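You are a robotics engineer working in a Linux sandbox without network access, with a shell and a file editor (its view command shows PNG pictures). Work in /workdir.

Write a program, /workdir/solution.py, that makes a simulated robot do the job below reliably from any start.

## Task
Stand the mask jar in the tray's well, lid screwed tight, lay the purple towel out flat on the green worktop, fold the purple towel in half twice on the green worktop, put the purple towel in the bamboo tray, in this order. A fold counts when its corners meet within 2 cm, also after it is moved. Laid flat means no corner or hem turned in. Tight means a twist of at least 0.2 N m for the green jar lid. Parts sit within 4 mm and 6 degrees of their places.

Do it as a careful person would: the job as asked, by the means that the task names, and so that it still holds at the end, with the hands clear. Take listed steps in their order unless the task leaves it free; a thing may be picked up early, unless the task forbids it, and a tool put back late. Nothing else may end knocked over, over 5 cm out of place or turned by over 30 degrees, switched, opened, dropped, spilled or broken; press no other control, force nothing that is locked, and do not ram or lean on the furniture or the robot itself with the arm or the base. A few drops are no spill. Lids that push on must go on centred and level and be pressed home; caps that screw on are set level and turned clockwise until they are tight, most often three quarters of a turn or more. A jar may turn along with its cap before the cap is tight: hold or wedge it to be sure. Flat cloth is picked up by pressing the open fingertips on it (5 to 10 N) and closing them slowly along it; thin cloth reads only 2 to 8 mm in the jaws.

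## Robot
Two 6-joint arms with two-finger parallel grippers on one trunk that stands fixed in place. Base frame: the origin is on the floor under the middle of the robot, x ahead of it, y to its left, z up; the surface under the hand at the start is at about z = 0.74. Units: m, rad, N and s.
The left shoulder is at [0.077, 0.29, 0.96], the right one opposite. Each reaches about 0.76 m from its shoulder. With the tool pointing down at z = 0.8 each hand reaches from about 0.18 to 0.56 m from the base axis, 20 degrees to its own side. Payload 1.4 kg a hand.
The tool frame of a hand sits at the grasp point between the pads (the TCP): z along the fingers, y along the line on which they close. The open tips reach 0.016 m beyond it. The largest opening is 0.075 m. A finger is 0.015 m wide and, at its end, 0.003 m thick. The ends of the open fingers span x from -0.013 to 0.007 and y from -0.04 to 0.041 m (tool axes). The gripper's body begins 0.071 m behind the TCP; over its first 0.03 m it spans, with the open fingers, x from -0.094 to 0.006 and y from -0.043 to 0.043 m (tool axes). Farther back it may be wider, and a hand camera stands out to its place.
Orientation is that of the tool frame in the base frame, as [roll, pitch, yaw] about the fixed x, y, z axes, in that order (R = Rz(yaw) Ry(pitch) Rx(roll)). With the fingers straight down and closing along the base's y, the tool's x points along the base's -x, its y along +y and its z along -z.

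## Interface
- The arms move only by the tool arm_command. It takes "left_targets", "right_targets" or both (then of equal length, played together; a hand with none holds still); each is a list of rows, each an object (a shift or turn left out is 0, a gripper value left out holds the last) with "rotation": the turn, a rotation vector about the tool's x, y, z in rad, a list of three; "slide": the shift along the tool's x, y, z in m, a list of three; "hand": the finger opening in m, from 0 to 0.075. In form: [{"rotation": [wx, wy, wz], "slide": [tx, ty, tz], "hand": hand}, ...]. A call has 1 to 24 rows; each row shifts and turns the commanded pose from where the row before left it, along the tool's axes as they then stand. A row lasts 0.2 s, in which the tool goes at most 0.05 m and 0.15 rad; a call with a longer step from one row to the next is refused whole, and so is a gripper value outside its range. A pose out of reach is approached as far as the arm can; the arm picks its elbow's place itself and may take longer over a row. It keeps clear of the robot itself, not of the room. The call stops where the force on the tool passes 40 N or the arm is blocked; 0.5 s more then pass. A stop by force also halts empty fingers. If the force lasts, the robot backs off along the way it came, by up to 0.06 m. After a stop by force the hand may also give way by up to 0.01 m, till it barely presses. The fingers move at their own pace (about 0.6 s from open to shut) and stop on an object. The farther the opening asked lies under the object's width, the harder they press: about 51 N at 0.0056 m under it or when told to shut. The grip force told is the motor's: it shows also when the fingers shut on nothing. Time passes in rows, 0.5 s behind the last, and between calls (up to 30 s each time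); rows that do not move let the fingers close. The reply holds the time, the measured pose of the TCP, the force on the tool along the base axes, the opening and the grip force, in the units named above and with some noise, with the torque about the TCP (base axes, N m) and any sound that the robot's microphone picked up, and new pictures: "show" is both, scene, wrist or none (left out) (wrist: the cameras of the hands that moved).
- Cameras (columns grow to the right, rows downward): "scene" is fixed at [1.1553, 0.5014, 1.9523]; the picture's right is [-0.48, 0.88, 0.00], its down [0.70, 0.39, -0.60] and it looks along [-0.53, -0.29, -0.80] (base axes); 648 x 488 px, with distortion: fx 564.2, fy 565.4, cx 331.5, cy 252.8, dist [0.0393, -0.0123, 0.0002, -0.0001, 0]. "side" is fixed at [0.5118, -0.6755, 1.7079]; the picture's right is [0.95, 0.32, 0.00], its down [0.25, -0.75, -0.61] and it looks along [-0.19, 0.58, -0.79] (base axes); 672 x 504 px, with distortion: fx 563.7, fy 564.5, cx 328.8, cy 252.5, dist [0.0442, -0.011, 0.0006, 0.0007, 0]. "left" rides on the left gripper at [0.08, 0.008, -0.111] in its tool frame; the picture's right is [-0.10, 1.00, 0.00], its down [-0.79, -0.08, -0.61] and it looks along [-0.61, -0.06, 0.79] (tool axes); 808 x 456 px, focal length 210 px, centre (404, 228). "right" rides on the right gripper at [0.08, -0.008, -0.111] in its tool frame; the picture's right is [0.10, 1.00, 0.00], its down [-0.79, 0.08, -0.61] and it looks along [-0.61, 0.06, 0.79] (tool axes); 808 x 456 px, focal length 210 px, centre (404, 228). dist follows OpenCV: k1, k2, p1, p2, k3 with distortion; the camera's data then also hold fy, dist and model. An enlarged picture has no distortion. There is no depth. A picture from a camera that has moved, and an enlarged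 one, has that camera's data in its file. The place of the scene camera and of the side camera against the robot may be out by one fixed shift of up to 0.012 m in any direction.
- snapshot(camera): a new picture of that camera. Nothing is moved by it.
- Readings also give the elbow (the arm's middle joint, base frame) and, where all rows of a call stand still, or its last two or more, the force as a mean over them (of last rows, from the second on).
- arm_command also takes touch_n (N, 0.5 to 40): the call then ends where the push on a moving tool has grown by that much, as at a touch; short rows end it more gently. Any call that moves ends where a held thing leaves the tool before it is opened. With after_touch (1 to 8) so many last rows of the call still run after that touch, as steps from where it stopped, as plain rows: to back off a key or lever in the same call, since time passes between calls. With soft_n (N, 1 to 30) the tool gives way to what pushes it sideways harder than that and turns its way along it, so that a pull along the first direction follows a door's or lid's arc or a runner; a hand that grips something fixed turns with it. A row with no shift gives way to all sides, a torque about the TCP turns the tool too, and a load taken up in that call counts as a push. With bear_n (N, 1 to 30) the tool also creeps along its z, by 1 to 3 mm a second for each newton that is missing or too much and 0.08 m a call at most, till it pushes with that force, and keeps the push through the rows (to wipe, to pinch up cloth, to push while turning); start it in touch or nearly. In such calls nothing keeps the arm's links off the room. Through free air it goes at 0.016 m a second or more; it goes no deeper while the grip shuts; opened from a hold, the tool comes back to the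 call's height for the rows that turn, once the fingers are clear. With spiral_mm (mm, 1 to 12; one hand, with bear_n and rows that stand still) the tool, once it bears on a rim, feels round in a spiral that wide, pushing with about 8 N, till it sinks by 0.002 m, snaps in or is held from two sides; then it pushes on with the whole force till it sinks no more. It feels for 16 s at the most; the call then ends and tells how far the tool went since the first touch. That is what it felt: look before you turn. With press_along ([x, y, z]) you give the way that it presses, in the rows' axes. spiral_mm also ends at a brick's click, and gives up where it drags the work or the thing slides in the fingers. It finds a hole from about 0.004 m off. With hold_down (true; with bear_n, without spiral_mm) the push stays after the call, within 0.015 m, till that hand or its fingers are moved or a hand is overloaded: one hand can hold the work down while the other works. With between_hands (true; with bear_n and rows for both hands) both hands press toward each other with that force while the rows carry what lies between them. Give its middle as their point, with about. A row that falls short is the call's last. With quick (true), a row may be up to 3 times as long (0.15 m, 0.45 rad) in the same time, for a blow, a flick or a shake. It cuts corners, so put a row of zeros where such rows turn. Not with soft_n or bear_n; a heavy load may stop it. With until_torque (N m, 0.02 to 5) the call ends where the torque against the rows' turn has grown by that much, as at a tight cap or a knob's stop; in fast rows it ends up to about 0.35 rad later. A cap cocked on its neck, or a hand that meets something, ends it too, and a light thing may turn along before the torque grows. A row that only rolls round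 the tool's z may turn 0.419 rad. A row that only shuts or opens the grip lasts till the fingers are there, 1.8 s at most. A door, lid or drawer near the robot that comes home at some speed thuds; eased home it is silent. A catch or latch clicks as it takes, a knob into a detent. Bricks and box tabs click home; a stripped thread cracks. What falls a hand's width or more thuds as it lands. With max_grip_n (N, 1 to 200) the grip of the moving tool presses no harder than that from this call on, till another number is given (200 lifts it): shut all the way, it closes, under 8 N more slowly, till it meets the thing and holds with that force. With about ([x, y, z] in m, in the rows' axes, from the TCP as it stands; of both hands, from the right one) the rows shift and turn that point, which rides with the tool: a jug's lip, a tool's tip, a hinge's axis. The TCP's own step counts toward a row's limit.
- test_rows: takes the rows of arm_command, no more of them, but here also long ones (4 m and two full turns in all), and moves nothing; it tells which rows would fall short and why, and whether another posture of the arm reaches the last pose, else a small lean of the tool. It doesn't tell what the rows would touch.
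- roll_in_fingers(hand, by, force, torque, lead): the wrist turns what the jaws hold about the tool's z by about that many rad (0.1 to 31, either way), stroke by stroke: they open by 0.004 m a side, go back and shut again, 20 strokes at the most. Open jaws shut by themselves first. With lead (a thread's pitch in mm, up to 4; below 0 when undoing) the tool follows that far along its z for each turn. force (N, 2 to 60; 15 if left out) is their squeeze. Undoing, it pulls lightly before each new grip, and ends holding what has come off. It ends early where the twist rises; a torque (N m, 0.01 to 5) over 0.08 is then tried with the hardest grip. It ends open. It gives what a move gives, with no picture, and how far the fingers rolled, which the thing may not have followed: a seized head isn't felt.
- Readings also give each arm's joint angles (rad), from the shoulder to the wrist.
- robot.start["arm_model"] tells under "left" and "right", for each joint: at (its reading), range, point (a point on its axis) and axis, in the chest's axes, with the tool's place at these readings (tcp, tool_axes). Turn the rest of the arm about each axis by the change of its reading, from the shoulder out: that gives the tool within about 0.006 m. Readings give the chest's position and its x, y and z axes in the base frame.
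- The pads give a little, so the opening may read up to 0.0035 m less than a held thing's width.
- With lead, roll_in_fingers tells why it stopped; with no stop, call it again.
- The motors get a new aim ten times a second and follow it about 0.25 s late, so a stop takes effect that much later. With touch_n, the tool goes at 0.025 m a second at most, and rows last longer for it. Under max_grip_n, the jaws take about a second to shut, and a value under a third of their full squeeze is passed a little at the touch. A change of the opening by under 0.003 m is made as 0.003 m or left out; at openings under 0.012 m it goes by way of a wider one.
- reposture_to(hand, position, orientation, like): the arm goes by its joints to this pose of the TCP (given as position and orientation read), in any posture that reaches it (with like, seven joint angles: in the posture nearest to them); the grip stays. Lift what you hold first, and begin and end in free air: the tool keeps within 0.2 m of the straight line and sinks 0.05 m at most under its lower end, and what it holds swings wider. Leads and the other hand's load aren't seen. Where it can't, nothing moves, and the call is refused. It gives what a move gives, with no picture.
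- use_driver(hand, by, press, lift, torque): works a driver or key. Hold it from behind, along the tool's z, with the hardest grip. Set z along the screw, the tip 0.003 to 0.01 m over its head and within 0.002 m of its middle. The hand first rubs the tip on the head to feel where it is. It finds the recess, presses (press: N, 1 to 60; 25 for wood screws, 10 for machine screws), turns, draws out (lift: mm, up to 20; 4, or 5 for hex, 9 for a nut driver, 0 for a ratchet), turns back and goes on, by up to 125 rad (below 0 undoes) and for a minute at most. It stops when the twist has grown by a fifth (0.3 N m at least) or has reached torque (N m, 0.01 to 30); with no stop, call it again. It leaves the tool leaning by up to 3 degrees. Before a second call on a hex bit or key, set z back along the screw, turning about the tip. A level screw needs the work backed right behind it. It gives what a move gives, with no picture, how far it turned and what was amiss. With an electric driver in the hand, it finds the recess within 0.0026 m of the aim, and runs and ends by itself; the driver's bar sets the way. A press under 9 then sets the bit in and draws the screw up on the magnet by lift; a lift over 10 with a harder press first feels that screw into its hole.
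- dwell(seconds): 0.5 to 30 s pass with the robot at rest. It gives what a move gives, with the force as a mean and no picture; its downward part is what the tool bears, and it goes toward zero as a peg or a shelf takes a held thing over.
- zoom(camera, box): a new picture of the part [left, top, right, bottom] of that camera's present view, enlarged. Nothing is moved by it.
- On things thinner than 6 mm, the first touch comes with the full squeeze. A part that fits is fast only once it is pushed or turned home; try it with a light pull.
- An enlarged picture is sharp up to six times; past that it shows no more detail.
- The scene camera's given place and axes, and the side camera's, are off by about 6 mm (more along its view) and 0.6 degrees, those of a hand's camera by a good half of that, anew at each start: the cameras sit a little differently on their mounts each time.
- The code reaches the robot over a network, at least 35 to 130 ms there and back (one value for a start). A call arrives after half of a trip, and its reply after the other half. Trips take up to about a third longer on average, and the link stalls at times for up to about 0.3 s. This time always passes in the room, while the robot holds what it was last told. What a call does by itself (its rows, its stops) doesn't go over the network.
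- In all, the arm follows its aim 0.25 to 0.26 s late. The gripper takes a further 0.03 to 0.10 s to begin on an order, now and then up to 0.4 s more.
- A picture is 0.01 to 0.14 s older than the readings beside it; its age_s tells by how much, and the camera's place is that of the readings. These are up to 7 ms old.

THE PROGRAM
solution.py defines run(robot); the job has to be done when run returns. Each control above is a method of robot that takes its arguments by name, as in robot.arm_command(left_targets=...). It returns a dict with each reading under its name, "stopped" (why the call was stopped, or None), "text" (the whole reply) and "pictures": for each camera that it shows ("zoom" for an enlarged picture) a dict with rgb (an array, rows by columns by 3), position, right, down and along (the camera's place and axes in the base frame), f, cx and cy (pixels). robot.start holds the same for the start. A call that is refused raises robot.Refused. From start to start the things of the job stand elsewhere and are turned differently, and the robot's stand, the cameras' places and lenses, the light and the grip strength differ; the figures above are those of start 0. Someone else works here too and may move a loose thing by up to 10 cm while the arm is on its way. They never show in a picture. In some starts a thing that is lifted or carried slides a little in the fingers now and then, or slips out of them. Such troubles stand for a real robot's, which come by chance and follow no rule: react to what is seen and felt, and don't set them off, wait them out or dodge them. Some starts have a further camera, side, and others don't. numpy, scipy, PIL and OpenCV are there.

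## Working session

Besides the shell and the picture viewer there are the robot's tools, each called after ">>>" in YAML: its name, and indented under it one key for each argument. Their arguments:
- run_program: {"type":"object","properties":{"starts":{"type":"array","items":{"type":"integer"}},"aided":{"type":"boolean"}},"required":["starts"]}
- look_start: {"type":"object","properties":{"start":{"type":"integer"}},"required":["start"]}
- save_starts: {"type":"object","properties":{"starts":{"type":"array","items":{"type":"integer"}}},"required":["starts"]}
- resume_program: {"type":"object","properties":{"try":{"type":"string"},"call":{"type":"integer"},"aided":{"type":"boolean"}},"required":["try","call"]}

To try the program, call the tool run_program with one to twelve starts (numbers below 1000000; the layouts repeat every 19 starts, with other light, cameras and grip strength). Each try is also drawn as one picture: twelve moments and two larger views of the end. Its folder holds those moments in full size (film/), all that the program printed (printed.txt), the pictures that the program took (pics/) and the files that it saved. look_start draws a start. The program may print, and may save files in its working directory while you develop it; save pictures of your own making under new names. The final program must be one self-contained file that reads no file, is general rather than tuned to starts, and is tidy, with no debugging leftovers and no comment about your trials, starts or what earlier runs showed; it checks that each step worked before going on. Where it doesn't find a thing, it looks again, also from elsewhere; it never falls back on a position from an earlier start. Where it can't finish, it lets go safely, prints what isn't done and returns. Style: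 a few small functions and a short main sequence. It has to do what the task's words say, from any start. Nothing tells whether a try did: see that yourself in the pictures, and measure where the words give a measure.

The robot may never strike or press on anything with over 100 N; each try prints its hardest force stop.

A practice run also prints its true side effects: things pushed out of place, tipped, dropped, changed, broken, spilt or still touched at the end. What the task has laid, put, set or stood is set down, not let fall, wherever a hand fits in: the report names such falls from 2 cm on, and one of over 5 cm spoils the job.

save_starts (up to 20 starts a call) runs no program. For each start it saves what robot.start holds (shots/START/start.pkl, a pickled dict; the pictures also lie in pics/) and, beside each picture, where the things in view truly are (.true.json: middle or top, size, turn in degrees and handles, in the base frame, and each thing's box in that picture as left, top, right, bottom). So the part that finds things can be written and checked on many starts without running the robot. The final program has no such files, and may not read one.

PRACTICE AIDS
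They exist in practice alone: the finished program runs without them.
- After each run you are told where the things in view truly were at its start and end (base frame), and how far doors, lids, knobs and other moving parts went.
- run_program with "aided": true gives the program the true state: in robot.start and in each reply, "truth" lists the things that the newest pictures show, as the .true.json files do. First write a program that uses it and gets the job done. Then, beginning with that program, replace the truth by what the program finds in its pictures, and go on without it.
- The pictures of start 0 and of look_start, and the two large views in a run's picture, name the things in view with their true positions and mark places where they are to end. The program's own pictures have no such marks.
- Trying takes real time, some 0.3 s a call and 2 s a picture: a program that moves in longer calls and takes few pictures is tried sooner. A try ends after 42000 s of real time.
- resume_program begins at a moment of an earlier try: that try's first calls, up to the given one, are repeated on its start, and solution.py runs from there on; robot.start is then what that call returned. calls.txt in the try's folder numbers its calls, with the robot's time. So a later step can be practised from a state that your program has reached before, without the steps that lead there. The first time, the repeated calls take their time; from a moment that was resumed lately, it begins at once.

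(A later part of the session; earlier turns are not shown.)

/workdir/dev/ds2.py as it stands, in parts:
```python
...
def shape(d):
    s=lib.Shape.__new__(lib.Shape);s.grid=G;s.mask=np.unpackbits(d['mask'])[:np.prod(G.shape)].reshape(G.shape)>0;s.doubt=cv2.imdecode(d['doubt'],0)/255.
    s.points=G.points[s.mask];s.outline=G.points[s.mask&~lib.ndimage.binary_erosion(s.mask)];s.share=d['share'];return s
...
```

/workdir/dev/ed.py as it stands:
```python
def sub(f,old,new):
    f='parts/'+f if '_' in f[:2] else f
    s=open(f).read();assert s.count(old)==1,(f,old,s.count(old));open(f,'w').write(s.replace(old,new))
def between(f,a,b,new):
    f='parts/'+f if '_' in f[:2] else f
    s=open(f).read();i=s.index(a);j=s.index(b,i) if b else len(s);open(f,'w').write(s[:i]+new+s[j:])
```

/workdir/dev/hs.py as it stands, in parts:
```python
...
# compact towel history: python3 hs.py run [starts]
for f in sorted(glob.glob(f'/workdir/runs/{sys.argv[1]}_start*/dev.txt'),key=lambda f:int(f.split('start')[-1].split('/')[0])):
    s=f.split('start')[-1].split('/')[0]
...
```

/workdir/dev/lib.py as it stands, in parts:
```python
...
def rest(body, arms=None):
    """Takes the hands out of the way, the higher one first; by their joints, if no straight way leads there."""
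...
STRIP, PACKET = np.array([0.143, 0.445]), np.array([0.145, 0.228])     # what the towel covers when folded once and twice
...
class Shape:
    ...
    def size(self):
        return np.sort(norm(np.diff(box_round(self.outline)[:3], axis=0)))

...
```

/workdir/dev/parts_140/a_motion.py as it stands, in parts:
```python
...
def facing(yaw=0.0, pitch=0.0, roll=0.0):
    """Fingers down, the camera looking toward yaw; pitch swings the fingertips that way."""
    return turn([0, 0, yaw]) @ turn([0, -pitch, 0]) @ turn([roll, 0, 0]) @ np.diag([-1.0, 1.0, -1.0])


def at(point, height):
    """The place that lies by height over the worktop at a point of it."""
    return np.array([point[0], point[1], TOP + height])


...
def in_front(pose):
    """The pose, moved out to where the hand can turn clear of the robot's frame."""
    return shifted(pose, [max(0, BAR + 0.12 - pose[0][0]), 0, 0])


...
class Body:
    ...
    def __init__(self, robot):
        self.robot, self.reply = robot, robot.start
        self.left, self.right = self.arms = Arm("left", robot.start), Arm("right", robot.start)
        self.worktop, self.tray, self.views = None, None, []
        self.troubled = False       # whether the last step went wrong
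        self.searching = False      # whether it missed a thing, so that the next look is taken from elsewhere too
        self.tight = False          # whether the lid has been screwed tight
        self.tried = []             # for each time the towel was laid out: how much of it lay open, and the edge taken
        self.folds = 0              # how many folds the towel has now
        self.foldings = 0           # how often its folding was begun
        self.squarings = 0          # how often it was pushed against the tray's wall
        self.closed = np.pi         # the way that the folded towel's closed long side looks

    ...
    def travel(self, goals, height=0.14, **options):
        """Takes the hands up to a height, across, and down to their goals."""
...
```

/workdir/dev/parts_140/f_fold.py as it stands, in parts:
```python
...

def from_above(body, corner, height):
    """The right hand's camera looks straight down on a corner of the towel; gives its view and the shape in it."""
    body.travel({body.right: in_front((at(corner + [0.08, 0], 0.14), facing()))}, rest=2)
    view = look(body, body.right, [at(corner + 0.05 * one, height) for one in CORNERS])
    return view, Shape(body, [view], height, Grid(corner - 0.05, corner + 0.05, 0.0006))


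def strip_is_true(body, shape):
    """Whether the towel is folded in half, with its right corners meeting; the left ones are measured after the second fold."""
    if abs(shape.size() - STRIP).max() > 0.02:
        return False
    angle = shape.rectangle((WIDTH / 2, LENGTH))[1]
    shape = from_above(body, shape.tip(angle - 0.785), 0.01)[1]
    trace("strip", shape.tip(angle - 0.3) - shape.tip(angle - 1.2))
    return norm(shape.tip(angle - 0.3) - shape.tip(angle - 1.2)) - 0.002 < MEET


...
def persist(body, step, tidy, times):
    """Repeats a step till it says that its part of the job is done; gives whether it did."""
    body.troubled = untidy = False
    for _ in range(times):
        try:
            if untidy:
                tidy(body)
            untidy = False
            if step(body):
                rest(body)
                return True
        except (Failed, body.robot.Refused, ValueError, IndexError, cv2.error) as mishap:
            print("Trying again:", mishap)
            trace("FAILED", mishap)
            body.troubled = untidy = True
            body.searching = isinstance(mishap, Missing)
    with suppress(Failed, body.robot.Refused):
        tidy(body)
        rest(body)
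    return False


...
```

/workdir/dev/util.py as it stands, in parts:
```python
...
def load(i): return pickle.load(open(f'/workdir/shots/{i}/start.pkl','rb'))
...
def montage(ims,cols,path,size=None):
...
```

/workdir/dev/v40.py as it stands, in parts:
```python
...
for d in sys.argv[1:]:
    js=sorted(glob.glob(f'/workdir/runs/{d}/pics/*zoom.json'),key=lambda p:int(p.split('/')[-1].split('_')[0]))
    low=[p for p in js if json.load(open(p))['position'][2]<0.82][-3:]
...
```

```bash
cd /workdir/dev; cat parts/d_jar.py
```

```text
# ---------------------------------------------------------------- the jar

PAD = np.array([-0.002, 0.0, 0.01])          # the middle of the fingertips' pads, in the tool's axes
BACK = np.array([[x, y, z] for x, z in ((-0.055, -0.027), (-0.096, -0.07))
                 for y in (-0.045, 0, 0.045)])                # the fingers' slanting backs and the edge of the gripper's body
LID_SET = 0.042                              # height of the lid's lower edge as it lies on the neck
WELL_FLOOR = 0.005
MEETING = np.array([0.35, 0.24]), 0.17       # where, and how high, both hands hold the jar
SIDE_START = at([0.3, -0.05], 0.22), facing(1.15, 0.8)
SWINGS = np.array(sorted(np.arange(-1.65, 1.66, 0.15), key=abs))
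PITCHES = np.arange(-0.72, 0.85, 0.12)
TIGHT = 0.4                                  # the twist at which the lid is left


class Hold:
    """How a thing sits in a hand: its foot in the tool's axes, and the hand's pitch with the thing upright.
    others are the places of the round things that it has to keep clear of."""

    def __init__(self, thing, pitch, others=()):
        self.thing, self.pitch, self.others = thing, pitch, others
        self.foot = PAD - thing.level * facing(0, pitch)[2]

    def tool(self, point, height, yaw):
        """The tool's pose at which the thing stands upright with its foot at this height."""
        axes = facing(yaw, self.pitch)
        return at(point, height) - axes @ self.foot, axes

    def pose(self, tool, tilt=0.0):
        """The thing's pose, if it has swung between the pads by tilt."""
        swing = turn([0, tilt, 0])
        return tool[0] + tool[1] @ (PAD + swing @ (self.foot - PAD)), tool[1] @ swing @ facing(0, self.pitch).T

    def brushes(self, point, height, yaw):
        """Whether the back of the hand would come near one of the other round things."""
        place, axes = self.tool(point, height, yaw)
        back = place + BACK @ axes.T
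        return any(((norm(back[:, :2] - other) < 0.042) & (back[:, 2] < TOP + 0.062)).any() for other in self.others)

    def note(self, tool, pose):
        up = pose[1][:, 2] @ tool[1]
        self.foot, self.pitch = (pose[0] - tool[0]) @ tool[1] * [1, 0, 1], np.arctan2(-up[0], -up[2])


def holds_round(arm):
    return 0.048 < arm.gap < 0.058


def outward(arm, point):
    return heading(point - arm.points[0, :2])


def yaws(body, arm, hold, point, height, spare=0.0):
    """The yaws at which the hand can set its thing down at a point, or by spare beyond it; the clear and outward ones first."""
    point = point + spare * toward(outward(arm, point))
    for yaw in sorted(outward(arm, point) + SWINGS, key=lambda yaw: hold.brushes(point, height, yaw)):
        if body.fits(arm, hold.tool(point, height + 0.04, yaw), hold.tool(point, height, yaw)):
            yield yaw


def can_set(*how):
    return next(yaws(*how), None) is not None


def choose(choices, what):
    for choice in choices:
        return choice
    raise Failed(f"no way was found to {what}")


def can_take(body, arm, hold, point, yaw):
    """Whether the hand can come down on a thing at a point, or a little off it, and see it as it does."""
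    poses = [hold.tool(point + spare * toward(outward(arm, point)), 0, yaw) for spare in (-0.008, 0.012)]
    in_sight = poses[0][0][0] + poses[0][1][0] @ (CAMERA - 0.03 * UP) > BAR
    return in_sight and all(body.fits(arm, shifted(backed_off(pose, 0.05), 0.04 * UP), pose) for pose in poses)


def holds(body, arm, thing, point, goal, others):
    """The holds and yaws that serve at the point and at the goal: first the upright ones with room for the fingers."""
    angles = outward(arm, point) + SWINGS
    across = 0.042 * toward(angles + np.pi / 2).T
    room = np.minimum(*clearance(body, np.array([point + across, point - across]), others))
    costs = 60 * np.maximum(0, 0.016 - room) + 0.05 * abs(SWINGS)
    pitches = [pitch for pitch in PITCHES if abs(pitch - 0.2) < 0.7 and can_set(body, arm, Hold(thing, pitch), *goal, 0.015)]
    for _, pitch, yaw in sorted((abs(pitch) + cost + 0.5 * Hold(thing, pitch, others).brushes(point, 0, yaw), pitch, yaw)
                                for pitch in pitches for cost, yaw in zip(costs, angles)):
        if can_take(body, arm, hold := Hold(thing, pitch, others), point, yaw):
            yield hold, yaw


def check_hold(body, arm, hold, view=None):
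    """Looks how the thing sits in the fingers now."""
    if not holds_round(arm):
        raise Failed(f"{hold.thing.name} isn't in the hand")
    tool = arm.pose
    place, axes = hold.pose(tool)
    view = view or look(body, arm, place + 1.5 * hold.thing.points @ axes.T)
    tilts = np.r_[0:0.1:0.025, -0.025:-0.1:-0.025, 0.1:0.5:0.05, -0.1:-0.5:-0.05]
    pose, _ = match(view, hold.thing, [hold.pose(tool, tilt) for tilt in tilts], tool[1].T[::2], 0.008, ~view.clear, doubt=7)
    trace("hold", view, hold.thing, pose, _, hold.pitch, hold.foot)
    hold.note(tool, pose)
    trace("held", hold.pitch, hold.foot)
    return pose


def close_on(body, arm, hold, point, yaw):
    """Finds a thing from just above it, and shuts the fingers on it."""
    thing = hold.thing
    above = (thing.height - thing.level + 0.025) / np.cos(hold.pitch)
    body.travel({arm: backed_off(hold.tool(point, 0, yaw), above)}, height=0.12, hand=OPEN, rest=2)
    point = measure(look(body, arm, surroundings(point, thing.height)), thing, point)
    pose = hold.tool(point, 0, yaw)
    body.settle(arm, backed_off(pose, above - 0.015), backed_off(pose, 0.006), pose)
    trace("at", arm, pose)
    hold.note(arm.pose, (at(point, 0), np.eye(3)))
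    body.grip([arm], 0)
    if not holds_round(arm):
        raise Failed(f"the fingers missed {thing.name}")
    return point


def lift(body, arm, hold, point, yaw):
    trace("pick", hold.thing.name, hold.pitch, yaw)
    point = close_on(body, arm, hold, point, yaw)
    arm.load = hold, point
    if body.go(arm, hold.tool(point, 0.025, yaw), step=0.015) or not holds_round(arm):
        raise Failed(f"{hold.thing.name} slipped out of the fingers")


def pick(body, arm, thing, point, goal, others=()):
    hold, yaw = choose(holds(body, arm, thing, point, goal, others), f"take {thing.name}")
    lift(body, arm, hold, point, yaw)
    return hold


def carry(body, arm, hold, point, height, yaw):
    """Takes a held thing to hover at a point, no higher than what lies on the way demands."""
    way, goal = np.linspace(hold.pose(arm.pose)[0][:2], point, 30), hold.tool(point, height, yaw)
    over = 0.1 if clearance(body, way, tray=False).min() < 0.03 else 0.065 if clearance(body, way, hold.others).min() < 0.06 else 0.025
    body.travel({arm: goal}, height=goal[0][2] - TOP - height + over, step=0.025, rest=2)


def align(body, arm, hold, target, point, yaw):
    """Brings a held thing just over a target, after a look past it at the target; gives where that is."""
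    height = target.height + 0.02
    past = next(point + by * toward(yaw) for by in (0.05, 0.035, 0.02, 0)
                if by == 0 or body.fits(arm, hold.tool(point + by * toward(yaw), height, yaw)))
    carry(body, arm, hold, past, height, yaw)
    view = look(body, arm, np.r_[surroundings(point, target.height), surroundings(past, height + hold.thing.height)])
    point = measure(view, target, point, hidden=outline(view, hold.thing, check_hold(body, arm, hold, view)))
    body.go(arm, hold.tool(point, height, yaw), step=0.02)
    return point


def press(body, arm, hold, point, height, yaw, force):
    """Lowers a held thing onto its seat; gives how far above the seat it stays."""
    body.settle(arm, hold.tool(point, height - arm.give(point, force), yaw))
    return hold.pose(arm.pose)[0][2] - TOP - height


def seat(body, arm, hold, target, point, height, yaw):
    """Lowers a held thing into its seat in a target; where it stays on the rim, tries round about."""
    point = align(body, arm, hold, target, point, yaw) - 0.001 * toward(outward(arm, point))
    for shift in (0, *(0.0025 * toward(yaw + sixth * np.pi / 3) for sixth in (3, 0, 2, 5, 1, 4))):
        body.settle(arm, *(hold.tool(point + shift, target.height + gap, yaw) for gap in (0.009, 0.005, 0.002)))
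        above = press(body, arm, hold, point + shift, height, yaw, 3)
        trace("seat", target.name, above, hold.pose(arm.pose)[0][:2] - point)
        if above < (target.height - height) / 2:
            arm.load = None
            return hold.pose(arm.pose)[0][:2]
    raise Failed(f"{hold.thing.name} did not go home")


def let_go(body, arm):
    """Takes the push off a thing, opens the fingers and draws them off it."""
    body.go(arm, arm.pose)
    body.grip([arm], OPEN)
    arm.load = None
    body.go(arm, backed_off(arm.aimed, 0.045))


def set_down(body, arm, hold, point):
    yaw = choose(yaws(body, arm, hold, point, 0), f"set {hold.thing.name} down")
    carry(body, arm, hold, point, 0.02, yaw)
    check_hold(body, arm, hold)
    body.settle(arm, hold.tool(point, 0.006, yaw))
    press(body, arm, hold, point, 0, yaw, 3)
    let_go(body, arm)


def feel_down(body, arm, hold, point):
    """Lowers a thing whose place in the fingers is in doubt till it rests, and lets go."""
    yaw = choose(yaws(body, arm, hold, point, 0), f"set {hold.thing.name} down")
    body.go(arm, raised(arm.aimed, 0.08))
    carry(body, arm, hold, point, 0.045, yaw)
    for height in np.arange(0.03, -0.06, -0.005):
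        if body.go(arm, hold.tool(point, height, yaw)) or (arm.pose[0] - arm.aimed[0])[2] > 0.005:
            break
    let_go(body, arm)


def free_spot(body, cost, others=()):
    """The place on the worktop with room for the jar and the fingers that costs least."""
    places = Grid((0.28, -0.3), (0.6, 0.5), 0.01).points.reshape(-1, 2)
    room = np.minimum(clearance(body, places, others), body.worktop.room(places))
    return places[np.argmin(cost(places) + 20 * np.maximum(0, 0.06 - room))]


def outside_zone(body, places, margin=0.0):
    """How far places lie outside the zone in which the left hand can turn freely while it points down."""
    distance = norm(places - body.left.points[0, :2])
    beyond = np.maximum.reduce([distance - 0.41, 0.29 - places[..., 0], places[..., 1] - body.worktop.left + 0.045])
    return np.maximum(0, beyond + margin)


def twist(body, arm, centre, angle, **options):
    """Turns the hand clockwise about the upright through centre, by the angle or as far as it can."""
    poses, (place, axes) = [], arm.aimed
    for swing in (turn(-part * UP) for part in np.sign(angle) * np.arange(0.12, abs(angle) + 0.01, 0.12)):
        pose = at(centre, 0) + swing @ (place - at(centre, 0)), swing @ axes
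        if not body.fits(arm, shifted(pose, (arm.pose[0] - place) * UP)):
            break
        poses.append(pose)
    return 0.12 * len(poses), body.go(arm, *poses, **options)


def put_lid_on(body, lid, jar):
    """Sets the lid on the neck and turns it till the jar, pressed on the worktop, turns along."""
    arm = body.left
    hold = pick(body, arm, LID, lid, (jar, LID_SET), [jar])
    yaw = choose(sorted(yaws(body, arm, hold, jar, LID_SET, 0.01), reverse=True), "set the lid on")
    jar = seat(body, arm, hold, OPEN_JAR, jar, LID_SET, yaw)
    press(body, arm, hold, jar, LID_SET, yaw, 10)
    turned = twist(body, arm, jar, 3)[0]
    trace("turned", turned, arm)
    while turned < 5:
        jar = hold.pose(arm.pose)[0][:2]
        let_go(body, arm)
        hold = Hold(SHUT_JAR, 0.0)
        yaw = choose(sorted(yaws(body, arm, hold, jar, 0, 0.01), reverse=True), "turn the lid")
        jar = close_on(body, arm, hold, jar, yaw)
        press(body, arm, hold, jar, 0, yaw, 14)
        turned += max(1, twist(body, arm, jar, 3)[0])
        trace("turned", turned, arm)
    let_go(body, arm)


def steady_jar(body, hold):
    """The right hand takes the jar's body from the side, while the left one holds it by the lid."""
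    arm, foot = body.right, hold.pose(body.left.pose)[0]
    height, axes = foot[2] - TOP, facing(1.15, np.pi / 2)
    body.travel({arm: SIDE_START}, hand=OPEN, rest=0)
    body.settle(arm, *(backed_off((foot + RAISED_JAR.level * UP, axes), by) for by in (0.07, 0.045)))
    view = look(body, arm, surroundings(foot, height + 0.06, height))
    seen = match(view, RAISED_JAR, [(foot, np.eye(3))], axes.T[:2], 0.012, ~view.clear, doubt=2)[0][0]
    trace("measure", view, RAISED_JAR, (seen, np.eye(3)), seen - foot)
    body.settle(arm, *(backed_off((seen + RAISED_JAR.level * UP, axes), by) for by in (0.02, 0.006, 0)))
    body.grip([arm], 0)
    trace("side", arm, body.left)
    if not holds_round(arm):
        raise Failed("the right hand missed the jar")
    body.move({arm: [arm.pose] for arm in body.arms}, rest=2)


def draw_away(body):
    """The right hand lets go of the jar's body and leaves."""
    arm = body.right
    body.grip([arm], OPEN)
    body.go(arm, backed_off(arm.aimed, 0.07), SIDE_START, station(arm, REST))


def twist_felt(body):
    return (body.reply["left_wrist_torque"][2] - body.reply["right_wrist_torque"][2]) / 2


def screw_home(body, hold):
    """One stroke of the left hand against the right one; gives whether the lid is tight."""
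    arm, start = body.left, body.left.aimed
    trace("stroke", arm, body.right)
    if twist(body, arm, hold.pose(arm.aimed)[0], 2.2, step=0.02, until_torque=0.25)[1]:
        for _ in range(12):
            trace("tight", twist_felt(body), arm, body.right)
            if twist_felt(body) > TIGHT:
                return True
            body.send({arm: [{"rotation": [0, 0, 0.05]}, {}]})
            arm.aim = arm.aim[0], arm.aim[1] @ turn([0, 0, 0.05])
    body.grip([arm], OPEN)
    body.go(arm, start)
    body.settle(arm, hold.tool(*MEETING, heading(-start[1][:, 0])))
    body.grip([arm], 0)
    return False


def tighten(body, jar):
    """Lifts the jar by its lid and screws that tight against the other hand; gives how the jar is then held."""
    arm = body.left
    hold = pick(body, arm, SHUT_JAR, jar, MEETING)
    carry(body, arm, hold, *MEETING, 1.3)
    check_hold(body, arm, hold)
    steady_jar(body, hold)
    tight = any(screw_home(body, hold) for _ in range(4))
    draw_away(body)
    check_hold(body, arm, hold)
    if not tight:
        raise Failed("the lid did not get tight")
    return hold


def shared_spot(body):
    return free_spot(body, lambda places: np.maximum(*(norm(places - arm.points[0, :2]) for arm in body.arms)))


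def move(body, thing, point, goal, others=()):
    set_down(body, body.left, pick(body, body.left, thing, point, (goal, 0), others), goal)


def bring_near(body, thing, point, others=()):
    move(body, thing, point, free_spot(body, lambda places: 8 * outside_zone(body, places, 0.015) + norm(places - point), others), others)


def stand_in_well(body, jar, well):
    arm = body.right
    hold = pick(body, arm, SHUT_JAR, jar, (well, WELL_FLOOR))
    seat(body, arm, hold, WELL, well, WELL_FLOOR, choose(yaws(body, arm, hold, well, WELL_FLOOR, 0.008), "reach the well"))
    let_go(body, arm)


def glimpse_lid(body, views=None):
    """About where the closed jar's lid is, however the jar lies."""
    if (lid := spot(body, is_lid, 0.04, 0.08, views)) is None:
        raise Missing("the jar was not found")
    return lid


def closer_look(body, arm, lid):
    """Looks closely at the closed jar; gives it as it stands or lies, and where."""
    body.travel({arm: (at(lid, 0.12), facing(outward(arm, lid)))}, rest=2)
    lid = glimpse_lid(body, [look(body, arm, [at(lid + 0.1 * corner, 0.04) for corner in CORNERS])])
    view = look(body, arm, [at(lid + 0.07 * corner, height) for corner in CORNERS for height in (0, 0.07)])
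    tips = [(0, 0, 0), (np.pi, 0, 0)] + [(*(np.pi / 2 * toward(way)), 0) for way in np.radians(np.arange(0, 360, 12))]
    lifts = np.array([0.002, 0.016, 0.03]) + WELL_FLOOR * (body.tray.outside(lid) < 0)
    things = [Round("the fallen jar", 0.026, JAR_EDGES, tipped=tip, lift=lift) for tip in tips for lift in lifts]
    fits = [match(view, thing, [(at(lid, 0) - 0.02 * thing.axis * [1, 1, 0], np.eye(3))], np.eye(3)[:2], 0.022, ~view.clear) for thing in things]
    best = np.argmax([score - thing.level for thing, (_, score) in zip(things, fits)])
    trace("measure", view, things[best], *fits[best], things[best].axis / 1e3, things[best].level)
    return things[best], fits[best][0][0][:2]


def stand_up(body, arm, thing, point):
    """Tips a fallen jar back on its foot or, where the hand can't swing so far there, first brings it nearer."""
    goal = free_spot(body, lambda places: abs(norm(places - arm.points[0, :2]) - 0.31) + 0.2 * norm(places - point))
    ends = np.array([pitch for pitch in PITCHES if can_set(body, arm, Hold(thing, pitch), goal, 0)] + [0])
    if abs(thing.axis[2]) < 0.5:
        swings = {heading(thing.axis) + quarter * np.pi / 2: np.pi / 2 * np.cos(quarter * np.pi / 2) for quarter in range(4)}
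    else:
        swings = {outward(arm, point) + swing: np.pi / 2 * (thing.axis[2] < 0) for swing in SWINGS}
    tries = [(2 + abs(pitch), yaw, pitch, pitch) for yaw in swings for pitch in ends]
    tries += [(abs(end - pitch - swing), yaw, pitch, end) for yaw, swing in swings.items() for pitch in PITCHES for end in ends
              if abs(swing) > 1 and abs(end - pitch - swing) < 0.5]
    yaw, pitch, end = choose((how for _, *how in sorted(tries) if can_take(body, arm, Hold(thing, how[1]), point, how[0])), "take the fallen jar")
    trace("right", yaw, pitch, end, goal)
    lift(body, arm, Hold(thing, pitch), point, yaw)
    feel_down(body, arm, Hold(thing, end), goal)


def at_well(body, jar):
    return norm(jar - body.tray.well) < 0.025


def standing_jar(body):
    """Where the closed jar stands. If it has fallen, it is put right, and None is given."""
    jar = spot(body, is_lid, 0.047, 0.62)
    if jar is not None and not body.troubled and (body.tray.outside(jar) > 0 or at_well(body, jar)):
        return jar
    lid = glimpse_lid(body) if jar is None else jar
    arm = body.left if lid[1] > 0 else body.right
    thing, point = closer_look(body, arm, lid)
    body.troubled = thing.axis[2] < 0.5 or thing.level > 0.038
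    return stand_up(body, arm, thing, point) if body.troubled else point


def closing_step(body, jar):
    lid, body.tight = spot_lid(body), False
    if lid is None:
        raise Missing("the lid was not found")
    if outside_zone(body, jar):
        bring_near(body, OPEN_JAR, jar, [lid])
    elif outside_zone(body, lid, -0.07):
        bring_near(body, LID, lid, [jar])
    else:
        put_lid_on(body, lid, jar)


def placing_step(body, jar):
    shared = shared_spot(body)
    if not body.tight and outside_zone(body, jar, -0.02):
        bring_near(body, SHUT_JAR, jar)
    elif not body.tight:
        hold, body.tight = tighten(body, jar), True
        set_down(body, body.left, hold, shared if can_set(body, body.left, hold, shared, 0) else jar)
    elif norm(jar - body.right.points[0, :2]) > norm(shared - body.right.points[0, :2]) + 0.03 and jar[1] > 0:
        move(body, SHUT_JAR, jar, shared)
    else:
        stand_in_well(body, jar, body.tray.well)


def jar_step(body):
    """Looks where the jar and its lid are and takes the next step; gives whether the closed jar stands in the well."""
    look_round(body)
    if (jar := spot_open_jar(body)) is not None:
        closing_step(body, jar)
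    elif (jar := standing_jar(body)) is not None:
        trace("step", jar, jar - body.tray.well)
        if body.tight and at_well(body, jar):
            return True
        placing_step(body, jar)
    return False


def put_back(body):
    """After a mishap: sets down on a free spot what a hand still carries, and opens the hands."""
    if abs(body.right.pose[1][2, 2]) < 0.5:
        draw_away(body)
    for arm in body.arms:
        if arm.load and holds_round(arm):
            hold, point = arm.load
            feel_down(body, arm, hold, free_spot(body, lambda places: norm(places - point) + 0.5 * norm(places - arm.points[0, :2]), hold.others))
        elif arm.pose[0][2] < TOP + 0.1:
            let_go(body, arm)
```

View /workdir/runs/140_start434/film.png

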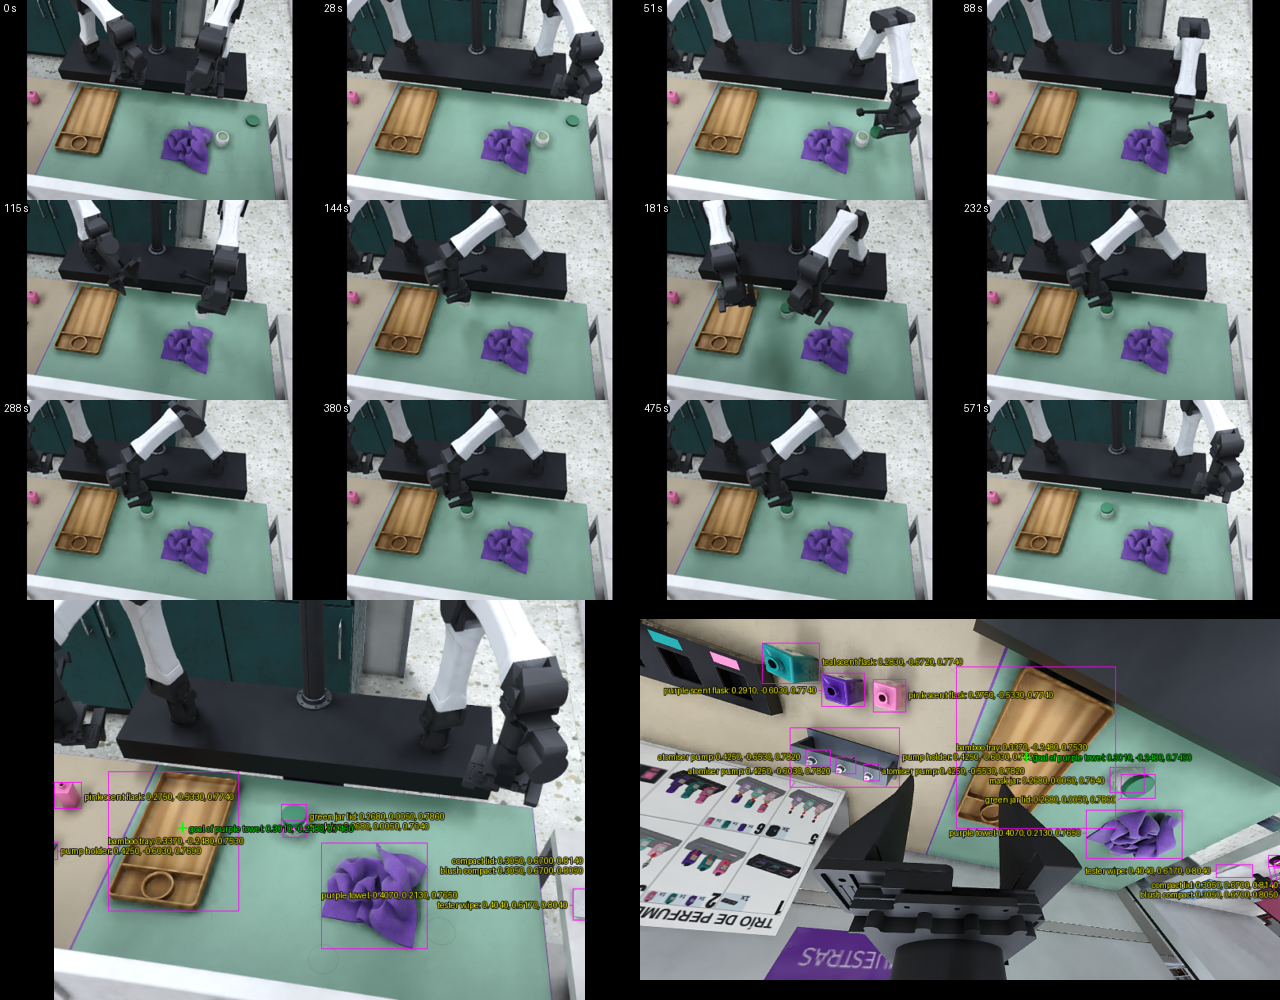

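```bash
cd /workdir/runs/140_start430; ls pics | grep png | sort -n | awk -F_ '$1>330 && $1<520' | sed 's/.png//;s/_left/L/;s/_right/R/;s/_zoom/Z/' | tr '\n' ' '; echo; sed -n 400,470p calls.txt | awk '{printf "%s:%s ", $1,substr($4,1,3)}'; cd /workdir/dev; sed -n '/^def station/,/^def survey/p' parts/b_vision.py | head -60
```

```text
340L 340R 341L 341R 342L 342R 361L 361R 362L 362R 363L 363R 365L 366Z 367R 368Z 373L 374Z 375R 376Z 380L 381Z 382R 383Z 384L 385Z 386R 387Z 389L 390Z 391R 392Z 393L 394Z 395R 396Z 401L 401R 402L 402R 403L 403R 405R 406Z 408R 409Z 415R 416Z 426R 427Z 428R 429Z 431R 432Z 434L 435Z 446L 447Z 449L 450Z 452L 453Z 477L 477R 478L 478R 479L 479R 485L 498L 498R 499L 499R 500L 500R 511R 
400:zoo 401:arm 402:sna 403:zoo 404:arm 405:sna 406:zoo 407:arm 408:arm 409:arm 410:arm 411:arm 412:arm 413:arm 414:arm 415:arm 416:arm 417:arm 418:arm 419:arm 420:arm 421:arm 422:arm 423:arm 424:arm 425:arm 426:arm 427:arm 428:arm 429:arm 430:arm 431:arm 432:arm 433:arm 434:arm 435:arm 436:sna 437:tes 438:arm 439:arm 440:arm 441:arm 442:arm 443:arm 444:arm 445:arm 446:arm 447:arm 448:arm 449:arm 450:arm 451:arm 452:arm 453:arm 454:arm 455:arm 456:arm 457:arm 458:arm 459:arm 460:sna 461:tes 462:arm 463:arm 464:arm 465:arm 466:arm 467:arm 468:arm 469:arm 470:arm def station(arm, numbers):
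    """The pose that is given for the left hand, mirrored for the right one."""
    (x, y, z), (yaw, pitch, roll) = numbers
    return np.array([x, arm.sign * y, z]), facing(arm.sign * yaw, pitch, arm.sign * roll)


def rest(body, arms=None):
    """Takes the hands out of the way, the higher one first; by their joints, if no straight way leads there."""
    for arm in sorted(arms or body.arms, key=lambda arm: -arm.pose[0][2]):
        goal = station(arm, REST)
        try:
            body.travel({arm: goal})
        except Unreachable:
            body.renew_aim(arm)
            body.by_joints(arm, arm.command(goal), arm.solve(*goal))


def scan(body, stations):
    """Looks round with both hands, which end at rest; keeps the views."""
    body.views = []
    for one in stations:
        body.travel({arm: station(arm, one) for arm in body.arms}, rest=2, hand=OPEN, show="wrist")
        body.views += [View(body.reply["pictures"][arm.side], arm) for arm in body.arms]
    return body.views


def survey(body):
```

View /workdir/runs/140_start430/film.png

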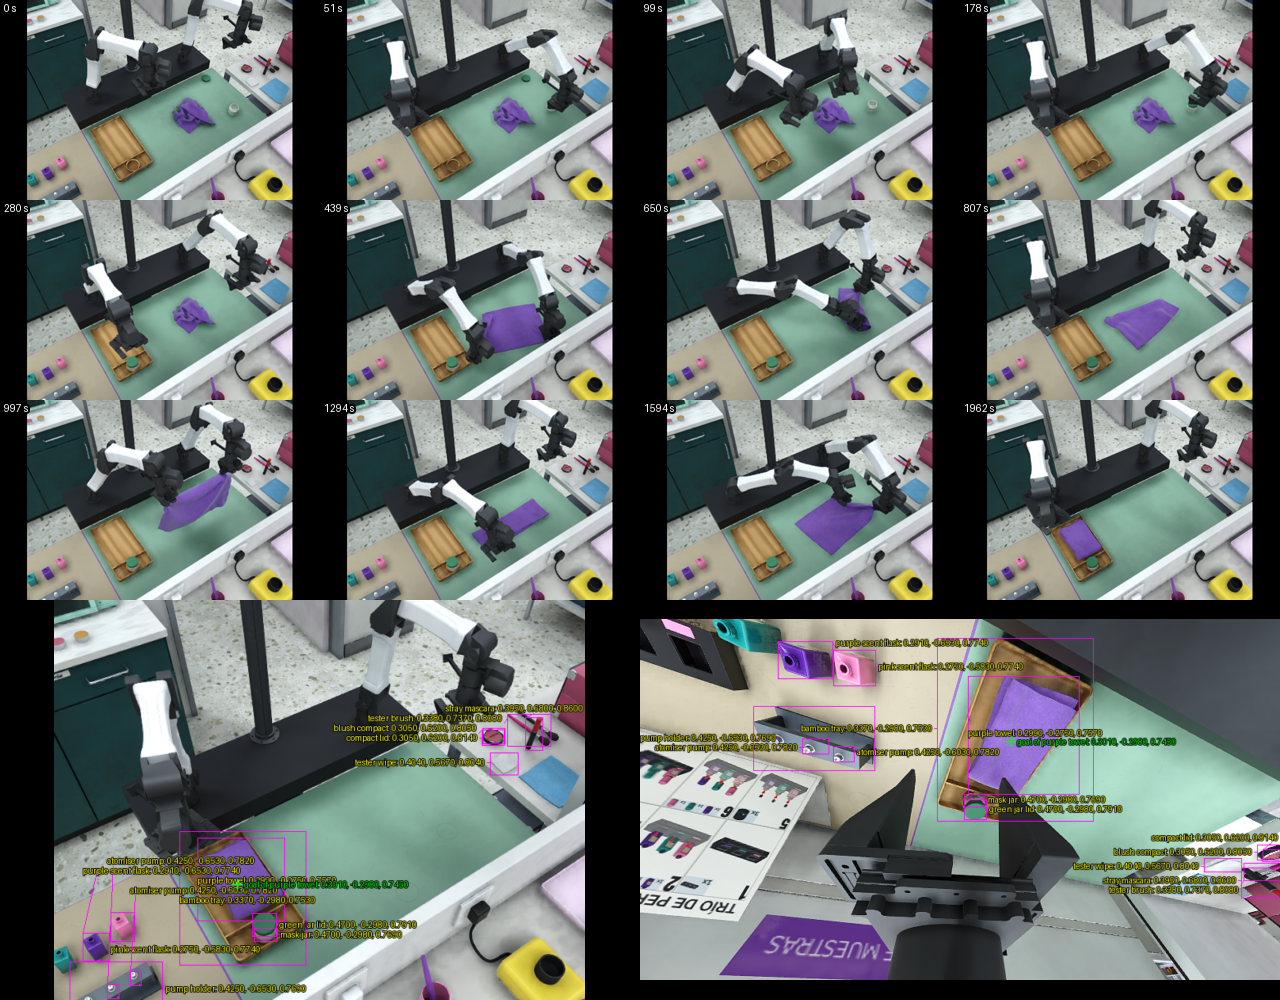

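```bash
cd /workdir/runs/140_start430; ls pics | grep png | sort -n | awk -F_ '$1>500 && $1<800' | sed 's/.png//;s/_left/L/;s/_right/R/;s/_zoom/Z/' | tr '\n' ' ' | sed -E 's/([0-9]+)L \1R/\1B/g'; echo; cd /workdir/dev; grep -n "^def is_towel" -A6 parts/*.py | cut -d- -f3-; grep -n "^class View" -A48 parts/b_vision.py | cut -d- -f2- | tail -42
```

```text
511R 537B 538B 539B 562B 563B 564B 586B 587B 588B 606B 607B 608B 626B 627B 628B 630L 631Z 632R 633Z 638L 639Z 640R 641Z 644L 645Z 646R 647Z 648L 649Z 650R 651Z 653L 654Z 655R 656Z 657L 658Z 659R 660Z 665B 667B 668B 670R 671Z 675B 676B 677B 678B 679B 680B 681B 683R 684Z 688B 689B 690B 691B 692B 693B 694B 697R 698Z 702B 703B 704B 705B 706B 707B 708B 710R 711Z 715B 716B 717B 718B 719B 720B 721B 723R 724Z 729B 730B 731B 732B 733B 734B 735B 737R 738Z 742B 743B 744B 745B 746B 747B 748B 750R 751Z 755B 756B 757B 759B 760B 761B 762B 764R 765Z 769B 770B 771B 772B 773B 774B 775B 777R 778Z 782B 783B 784B 785B 786B 787B 788B 791R 792Z 796B 797B 798B 799B 
parts/c_things.py:26:def is_towel(view):
    return (view.tint[..., 0] < -0.22) & (view.tint[..., 1] < -0.34)


class Round:
    """A round thing: the height at which it is held, and its circular edges as radius, height and the colour inside.
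    It may be tipped about its middle, and lie by lift above the worktop."""
                      square_up(np.c_[picture["right"], picture["down"], picture["along"]]))
        self.place, self.axes = self.posed(arm.errors)

    def posed(self, errors):
        return self.arm.corrected(self.joints, *self.given, errors, mount=True)

    @cached_property
    def tint(self):
        """Chroma against the worktop's."""
        return chroma(self.rgb) - self.arm.colour

    def pixels(self, points):
        seen = (np.asarray(points, float) - self.place) @ self.axes
        return self.centre + self.focal * seen[..., :2] / np.maximum(seen[..., 2:], 1e-3)

    def rays(self, pixels):
        flat = (np.asarray(pixels, float) - self.centre) / self.focal
        return np.concatenate([flat, np.ones_like(flat[..., :1])], -1) @ self.axes.T

    def beside_hand(self):
        mask = np.ones(self.rgb.shape[:2], np.uint8)
        cv2.fillPoly(mask, [np.round(self.centre + self.focal * HAND_OUTLINE).astype(np.int32)], 0)
        return mask

    def beside_frame(self):
        """Where the robot's own frame doesn't hide the worktop."""
        rays = self.rays(np.moveaxis(np.indices(self.rgb.shape[:2])[::-1], 0, -1))
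        drop = max(self.place[2] - TOP - 0.05, 0)
        return (self.place[0] - BAR - 0.005) * -rays[..., 2] + drop * rays[..., 0] > 0

    @cached_property
    def clear(self):
        """Where the picture shows something other than the black parts of the robot."""
        dark = cv2.GaussianBlur(self.rgb, (0, 0), 1).max(2) < 95
        dark &= norm(self.tint - GREY) < 0.25
        dark = cv2.morphologyEx(dark.astype(np.uint8), cv2.MORPH_OPEN, np.ones((3, 3)))
        return cv2.dilate(dark, np.ones((5, 5))) == 0


def sample(image, pixels, outside=0.0):
    return ndimage.map_coordinates(image.astype(np.float32), [pixels[..., 1], pixels[..., 0]], order=1, cval=outside)
```

```bash
cd /workdir/runs/140_start430; ls pics | grep zoom.png | sort -n | awk -F_ '$1>800 && $1<870' | tr '\n' ' '; cd /workdir/dev; python3 mp.py 3 500 140_start430/pics/670_right 140_start430/pics/671_zoom 140_start430/pics/684_zoom; cat /workdir/runs/140_start430/pics/671_zoom.json | tr -d ' \n'; sed -n '/^class View/,/def posed/p' parts/b_vision.py
```

```text
805_zoom.png 818_zoom.png 832_zoom.png 845_zoom.png 848_zoom.png 854_zoom.png 864_zoom.png 866_zoom.png 869_zoom.png {"position":[0.4598,-0.1329,0.9512],"right":[-0.1037,0.9899,0.0968],"down":[0.5142,-0.0299,0.8572],"along":[0.8514,0.1387,-0.5058],"f":326.2,"cx":394.7,"cy":354.8,"age_s":0.019}class View:
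    """A picture of a hand's camera, with that camera's true pose."""

    def __init__(self, picture, arm):
        self.rgb, self.arm, self.joints = picture["rgb"], arm, arm.joints
        self.focal, self.centre = picture["f"], np.array([picture["cx"], picture["cy"]]) - 0.5
        self.given = (np.array(picture["position"], float),
                      square_up(np.c_[picture["right"], picture["down"], picture["along"]]))
        self.place, self.axes = self.posed(arm.errors)

    def posed(self, errors):
```

View /workdir/pics/m.png

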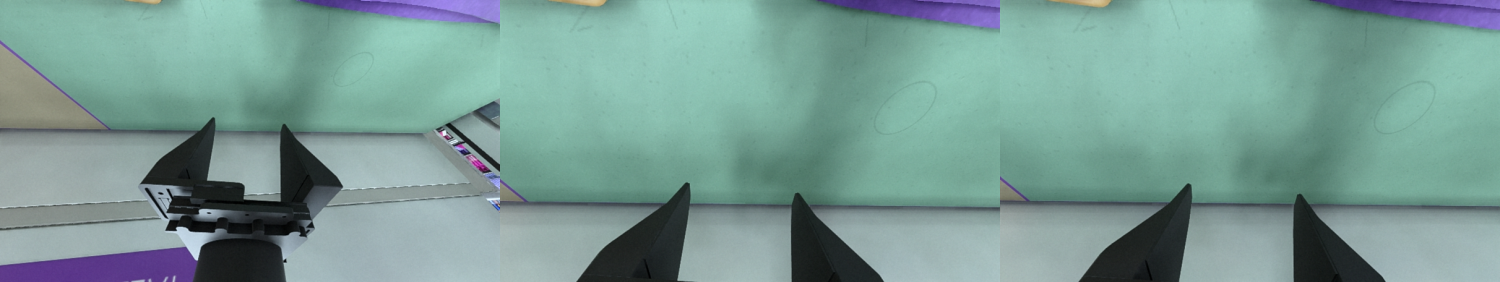

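```bash
cd /workdir/dev; cat > e_.py <<'E'
from ed import *
sub("f_fold.py",'''def from_above(body, corner, height):
    """The right hand's camera looks straight down on a corner of the towel; gives its view and the shape in it."""
    body.travel({body.right: in_front((at(corner + [0.08, 0], 0.14), facing()))}, rest=2)
''','''def from_above(body, corner, height):
    """The right hand's camera looks down on a corner of the towel, as steeply as the reach allows; gives its view and the shape in it."""
    poses = [in_front((at(corner + [past, 0], 0.14), facing())) for past in (0.08, 0.055, 0.03)]
    body.travel({body.right: next(filter(body.right.reaches, poses), poses[-1])}, rest=2)
''')
sub("d_jar.py",'''for height in (0, 0.07)])
    tips =''','''for height in (0, 0.07)])
    rest(body, [arm])
    tips =''')
sub("f_fold.py",'''    if abs(shape.size() - STRIP).max() > 0.02:
        return False
''','''    if body.mishaps > 3 or abs(shape.size() - STRIP).max() > 0.02:
        return False
''')
sub("f_fold.py",'''    """Whether the towel is folded in half, with its right corners meeting; the left ones are measured after the second fold."""''',
'''    """Whether the towel is folded in half, with its right corners meeting; the left ones are measured after the second fold.
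    A strip on which one step after another has gone wrong is given up."""''')
between("f_fold.py","    body.troubled = untidy = False","        except (Failed",'''    body.troubled, body.mishaps = False, 0
    for _ in range(times):
        try:
            if body.mishaps:
                tidy(body)
            if step(body):
                rest(body)
                return True
            body.mishaps = 0
''')
sub("f_fold.py",'''            body.troubled = untidy = True
            body.searching = isinstance(mishap, Missing)
''','''            body.troubled, body.mishaps, body.searching = True, body.mishaps + 1, isinstance(mishap, Missing)
''')
sub("a_motion.py",'''        self.troubled = False       # whether the last step went wrong
        self.searching = False      # whether it missed a thing''','''        self.troubled = False       # whether something went wrong since the jar was last seen to stand
        self.mishaps = 0            # how many steps in a row went wrong
        self.searching = False      # whether the last one missed a thing''')
E
python3 e_.py; python3 build.py final; python3 lint.py; cat > v43.py <<'E'
import sys,glob,json
from util import *
ims=[]
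for d in sorted(glob.glob(f'/workdir/runs/{sys.argv[1]}_start*')):
    for p in sorted(glob.glob(d+'/pics/*zoom.json'),key=lambda p:int(p.split('/')[-1].split('_')[0])):
        j=json.load(open(p))
        if j['along'][2]>0.2 and j['along'][1]>0.3:
            I=np.ascontiguousarray(cv2.resize(cv2.imread(p[:-4]+'png')[::-1,::-1,::-1][40:400,220:600],(285,270)));cv2.putText(I,d[-3:]+' '+p.split('/')[-1][:3],(5,20),0,.6,(255,0,0),2);ims.append(I);break
montage(ims,6,'/workdir/pics/m.png')
E
python3 v43.py 140; grep -h "tight\b" /workdir/runs/133_start32[89]/dev.txt | cut -c1-60 | head -20; grep -n "'tight'" harness.py | cut -c1-300
```

```text
unused globals ['run']
unused attrs set()
send UNDEFINED {'refusal'}
calibrate long 61
persist UNDEFINED {'mishap'}
1905 lines; >130: 19 max 146 functions 198
91 tight -0.035 l [351 237 216] [-0.01 -0.01 0.87] Fz -0.6 g
92 tight 0.31 l [351 236 215] [-0.01 -0.01 0.86] Fz -0.8 gap
93 tight 0.36 l [353 236 215] [-0.01 -0.01 0.83] Fz -1.1 gap
94 tight 0.32 l [352 236 215] [-0.01 -0.02 0.77] Fz -1.2 gap
95 tight 0.34 l [352 236 214] [-0.01 -0.02 0.73] Fz -1.6 gap
96 tight 0.34 l [352 236 214] [-0.01 -0.02 0.68] Fz -0.9 gap
97 tight 0.71 l [355 235 214] [-0.01 -0.02 0.66] Fz 0.6 gap 
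92 tight -0.045 l [352 241 216] [-0.01 0.0 1.02] Fz -1.4 gap
93 tight 0.29 l [352 241 216] [-0.01 0.0 1.01] Fz -1.0 gap 5
94 tight 0.46 l [354 240 216] [-0.01 -0.0 0.98] Fz -0.9 gap 
24:              extra={**getattr(b, 'extra', {}), **extra}, model=b.start0, job={k:getattr(b,k) for k in('tight','tried','folds','closed','troubled','foldings','squarings')}, tray=b.tray.__dict__)
43:    b.__dict__.update(st.get('job') or dict(tight=b.extra.get('tight',True),tried=[],folds=0,closed=np.pi))
217:    if getattr(b.robot,'watch',0) and tag in('turned','down','lid above seat','tight','seated','aligned') and 'mask jar' in T:
```

View /workdir/pics/m.png

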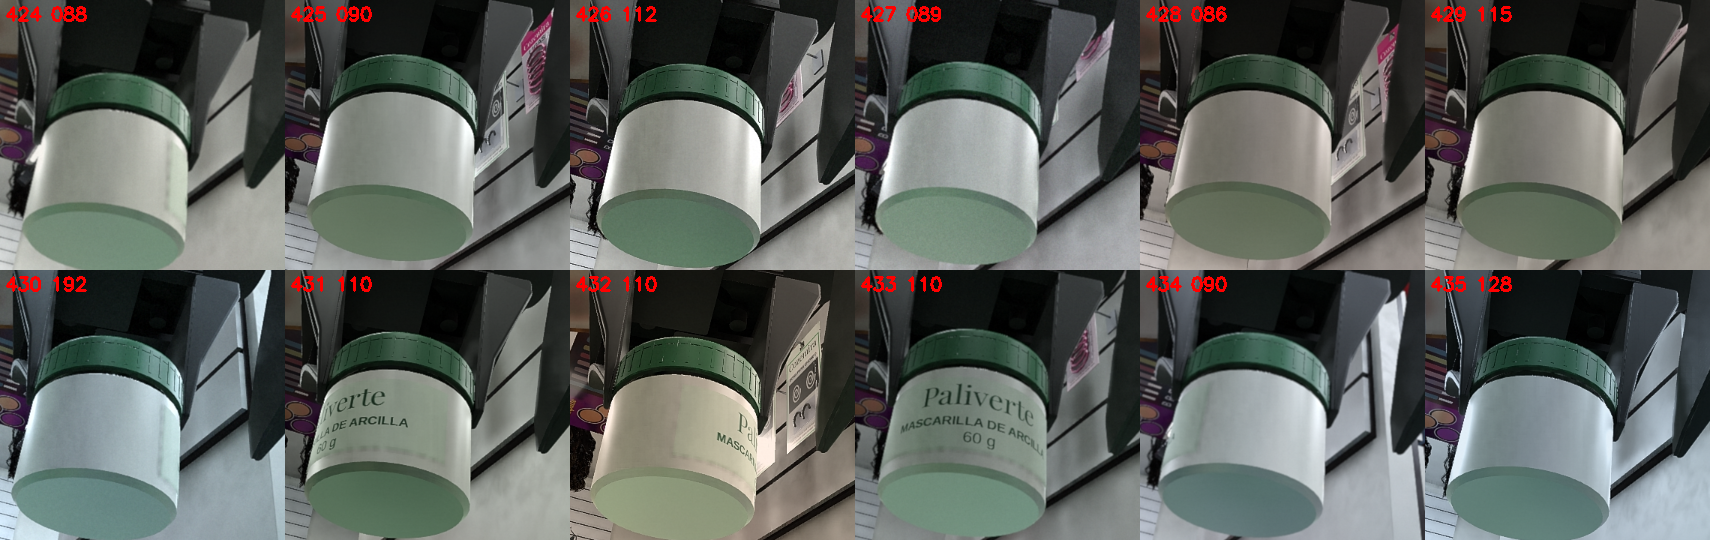

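```bash
cd /workdir/runs/140_start435; sed -n 118,185p calls.txt | awk '{printf "%s:%s:%s ", $1,$2,substr($4,1,3)}'; echo; ls pics | grep png | sort -n | awk -F_ '$1>60 && $1<200' | sed 's/.png//;s/_left/L/;s/_right/R/;s/_zoom/Z/' | tr '\n' ' ' | sed -E 's/([0-9]+)L \1R/\1B/g'; echo; sed -n 215,221p /workdir/dev/harness.py | cut -c1-260; cat /workdir/shots/1/pics/000_scene.true.json 2>/dev/null | tr -d ' \n' | cut -c1-420
```

```text
118:184.0:tes 119:184.1:tes 120:184.2:tes 121:184.2:tes 122:184.3:tes 123:184.3:tes 124:184.4:tes 125:184.5:tes 126:184.5:tes 127:184.6:tes 128:184.7:tes 129:185.8:arm 130:186.8:arm 131:187.7:arm 132:188.7:arm 133:193.5:arm 134:193.6:sna 135:193.6:zoo 136:194.7:arm 137:195.5:rep 138:200.9:arm 139:202.8:arm 140:202.9:sna 141:203.0:zoo 142:204.4:arm 143:205.6:arm 144:206.5:arm 145:207.5:arm 146:208.7:arm 147:209.4:arm 148:210.2:rep 149:213.2:arm 150:215.5:arm 151:217.9:arm 152:222.3:arm 153:222.4:sna 154:222.5:zoo 155:223.9:arm 156:225.1:arm 157:226.3:arm 158:227.8:arm 159:228.9:arm 160:233.8:arm 161:233.9:sna 162:233.9:zoo 163:235.6:arm 164:236.8:arm 165:237.9:arm 166:239.1:arm 167:240.5:arm 168:241.5:arm 169:242.4:arm 170:243.6:arm 171:246.6:arm 172:248.9:arm 173:251.3:arm 174:252.6:arm 175:253.4:arm 176:256.0:arm 177:258.2:arm 178:260.7:arm 179:266.0:arm 180:267.7:arm 181:270.8:arm 182:274.2:arm 183:277.0:arm 184:277.2:sna 185:277.4:tes 
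070L 071Z 088L 089Z 102B 103B 105B 107L 108Z 109L 110Z 113L 114Z 122L 123Z 127R 128Z 159L 160Z 166L 167Z 175B 177B 178B 180R 181Z 189R 190Z 
    if tag=='step': save_state(b,tight=b.tight);keep_all(f'views_{b.robot.n}',b.views)
    T=b.robot.truth
    if getattr(b.robot,'watch',0) and tag in('turned','down','lid above seat','tight','seated','aligned') and 'mask jar' in T:
        say('      true',*[f"{n[-3:]} {np.round((true_of(b,n)-TOP*UP)*1e3).astype(int)} yaw {T[n]['yaw']} tilt {T[n]['tilt']}" for n in('green jar lid','mask jar')])
def find_state(robot):
    import glob
    if robot.start['t']==0: return None
{"time_s":0.0,"things":[{"name":"maskjar","centre":[0.62,0.358,0.764],"size":[0.054,0.054,0.048],"yaw":161.0,"tilt":0,"foot_top_z":[0.74,0.788],"box":[494,400,533,446]},{"name":"greenjarlid","centre":[0.433,0.34,0.747],"size":[0.056,0.056,0.014],"yaw":95.0,"tilt":0,"foot_top_z":[0.74,0.754],"box":[490,320,524,349]},{"name":"purpletowel","centre":[0.547,0.082,0.763],"corners":[[0.447,0.163,0.743],[0.455,0.028,0.743],[
```

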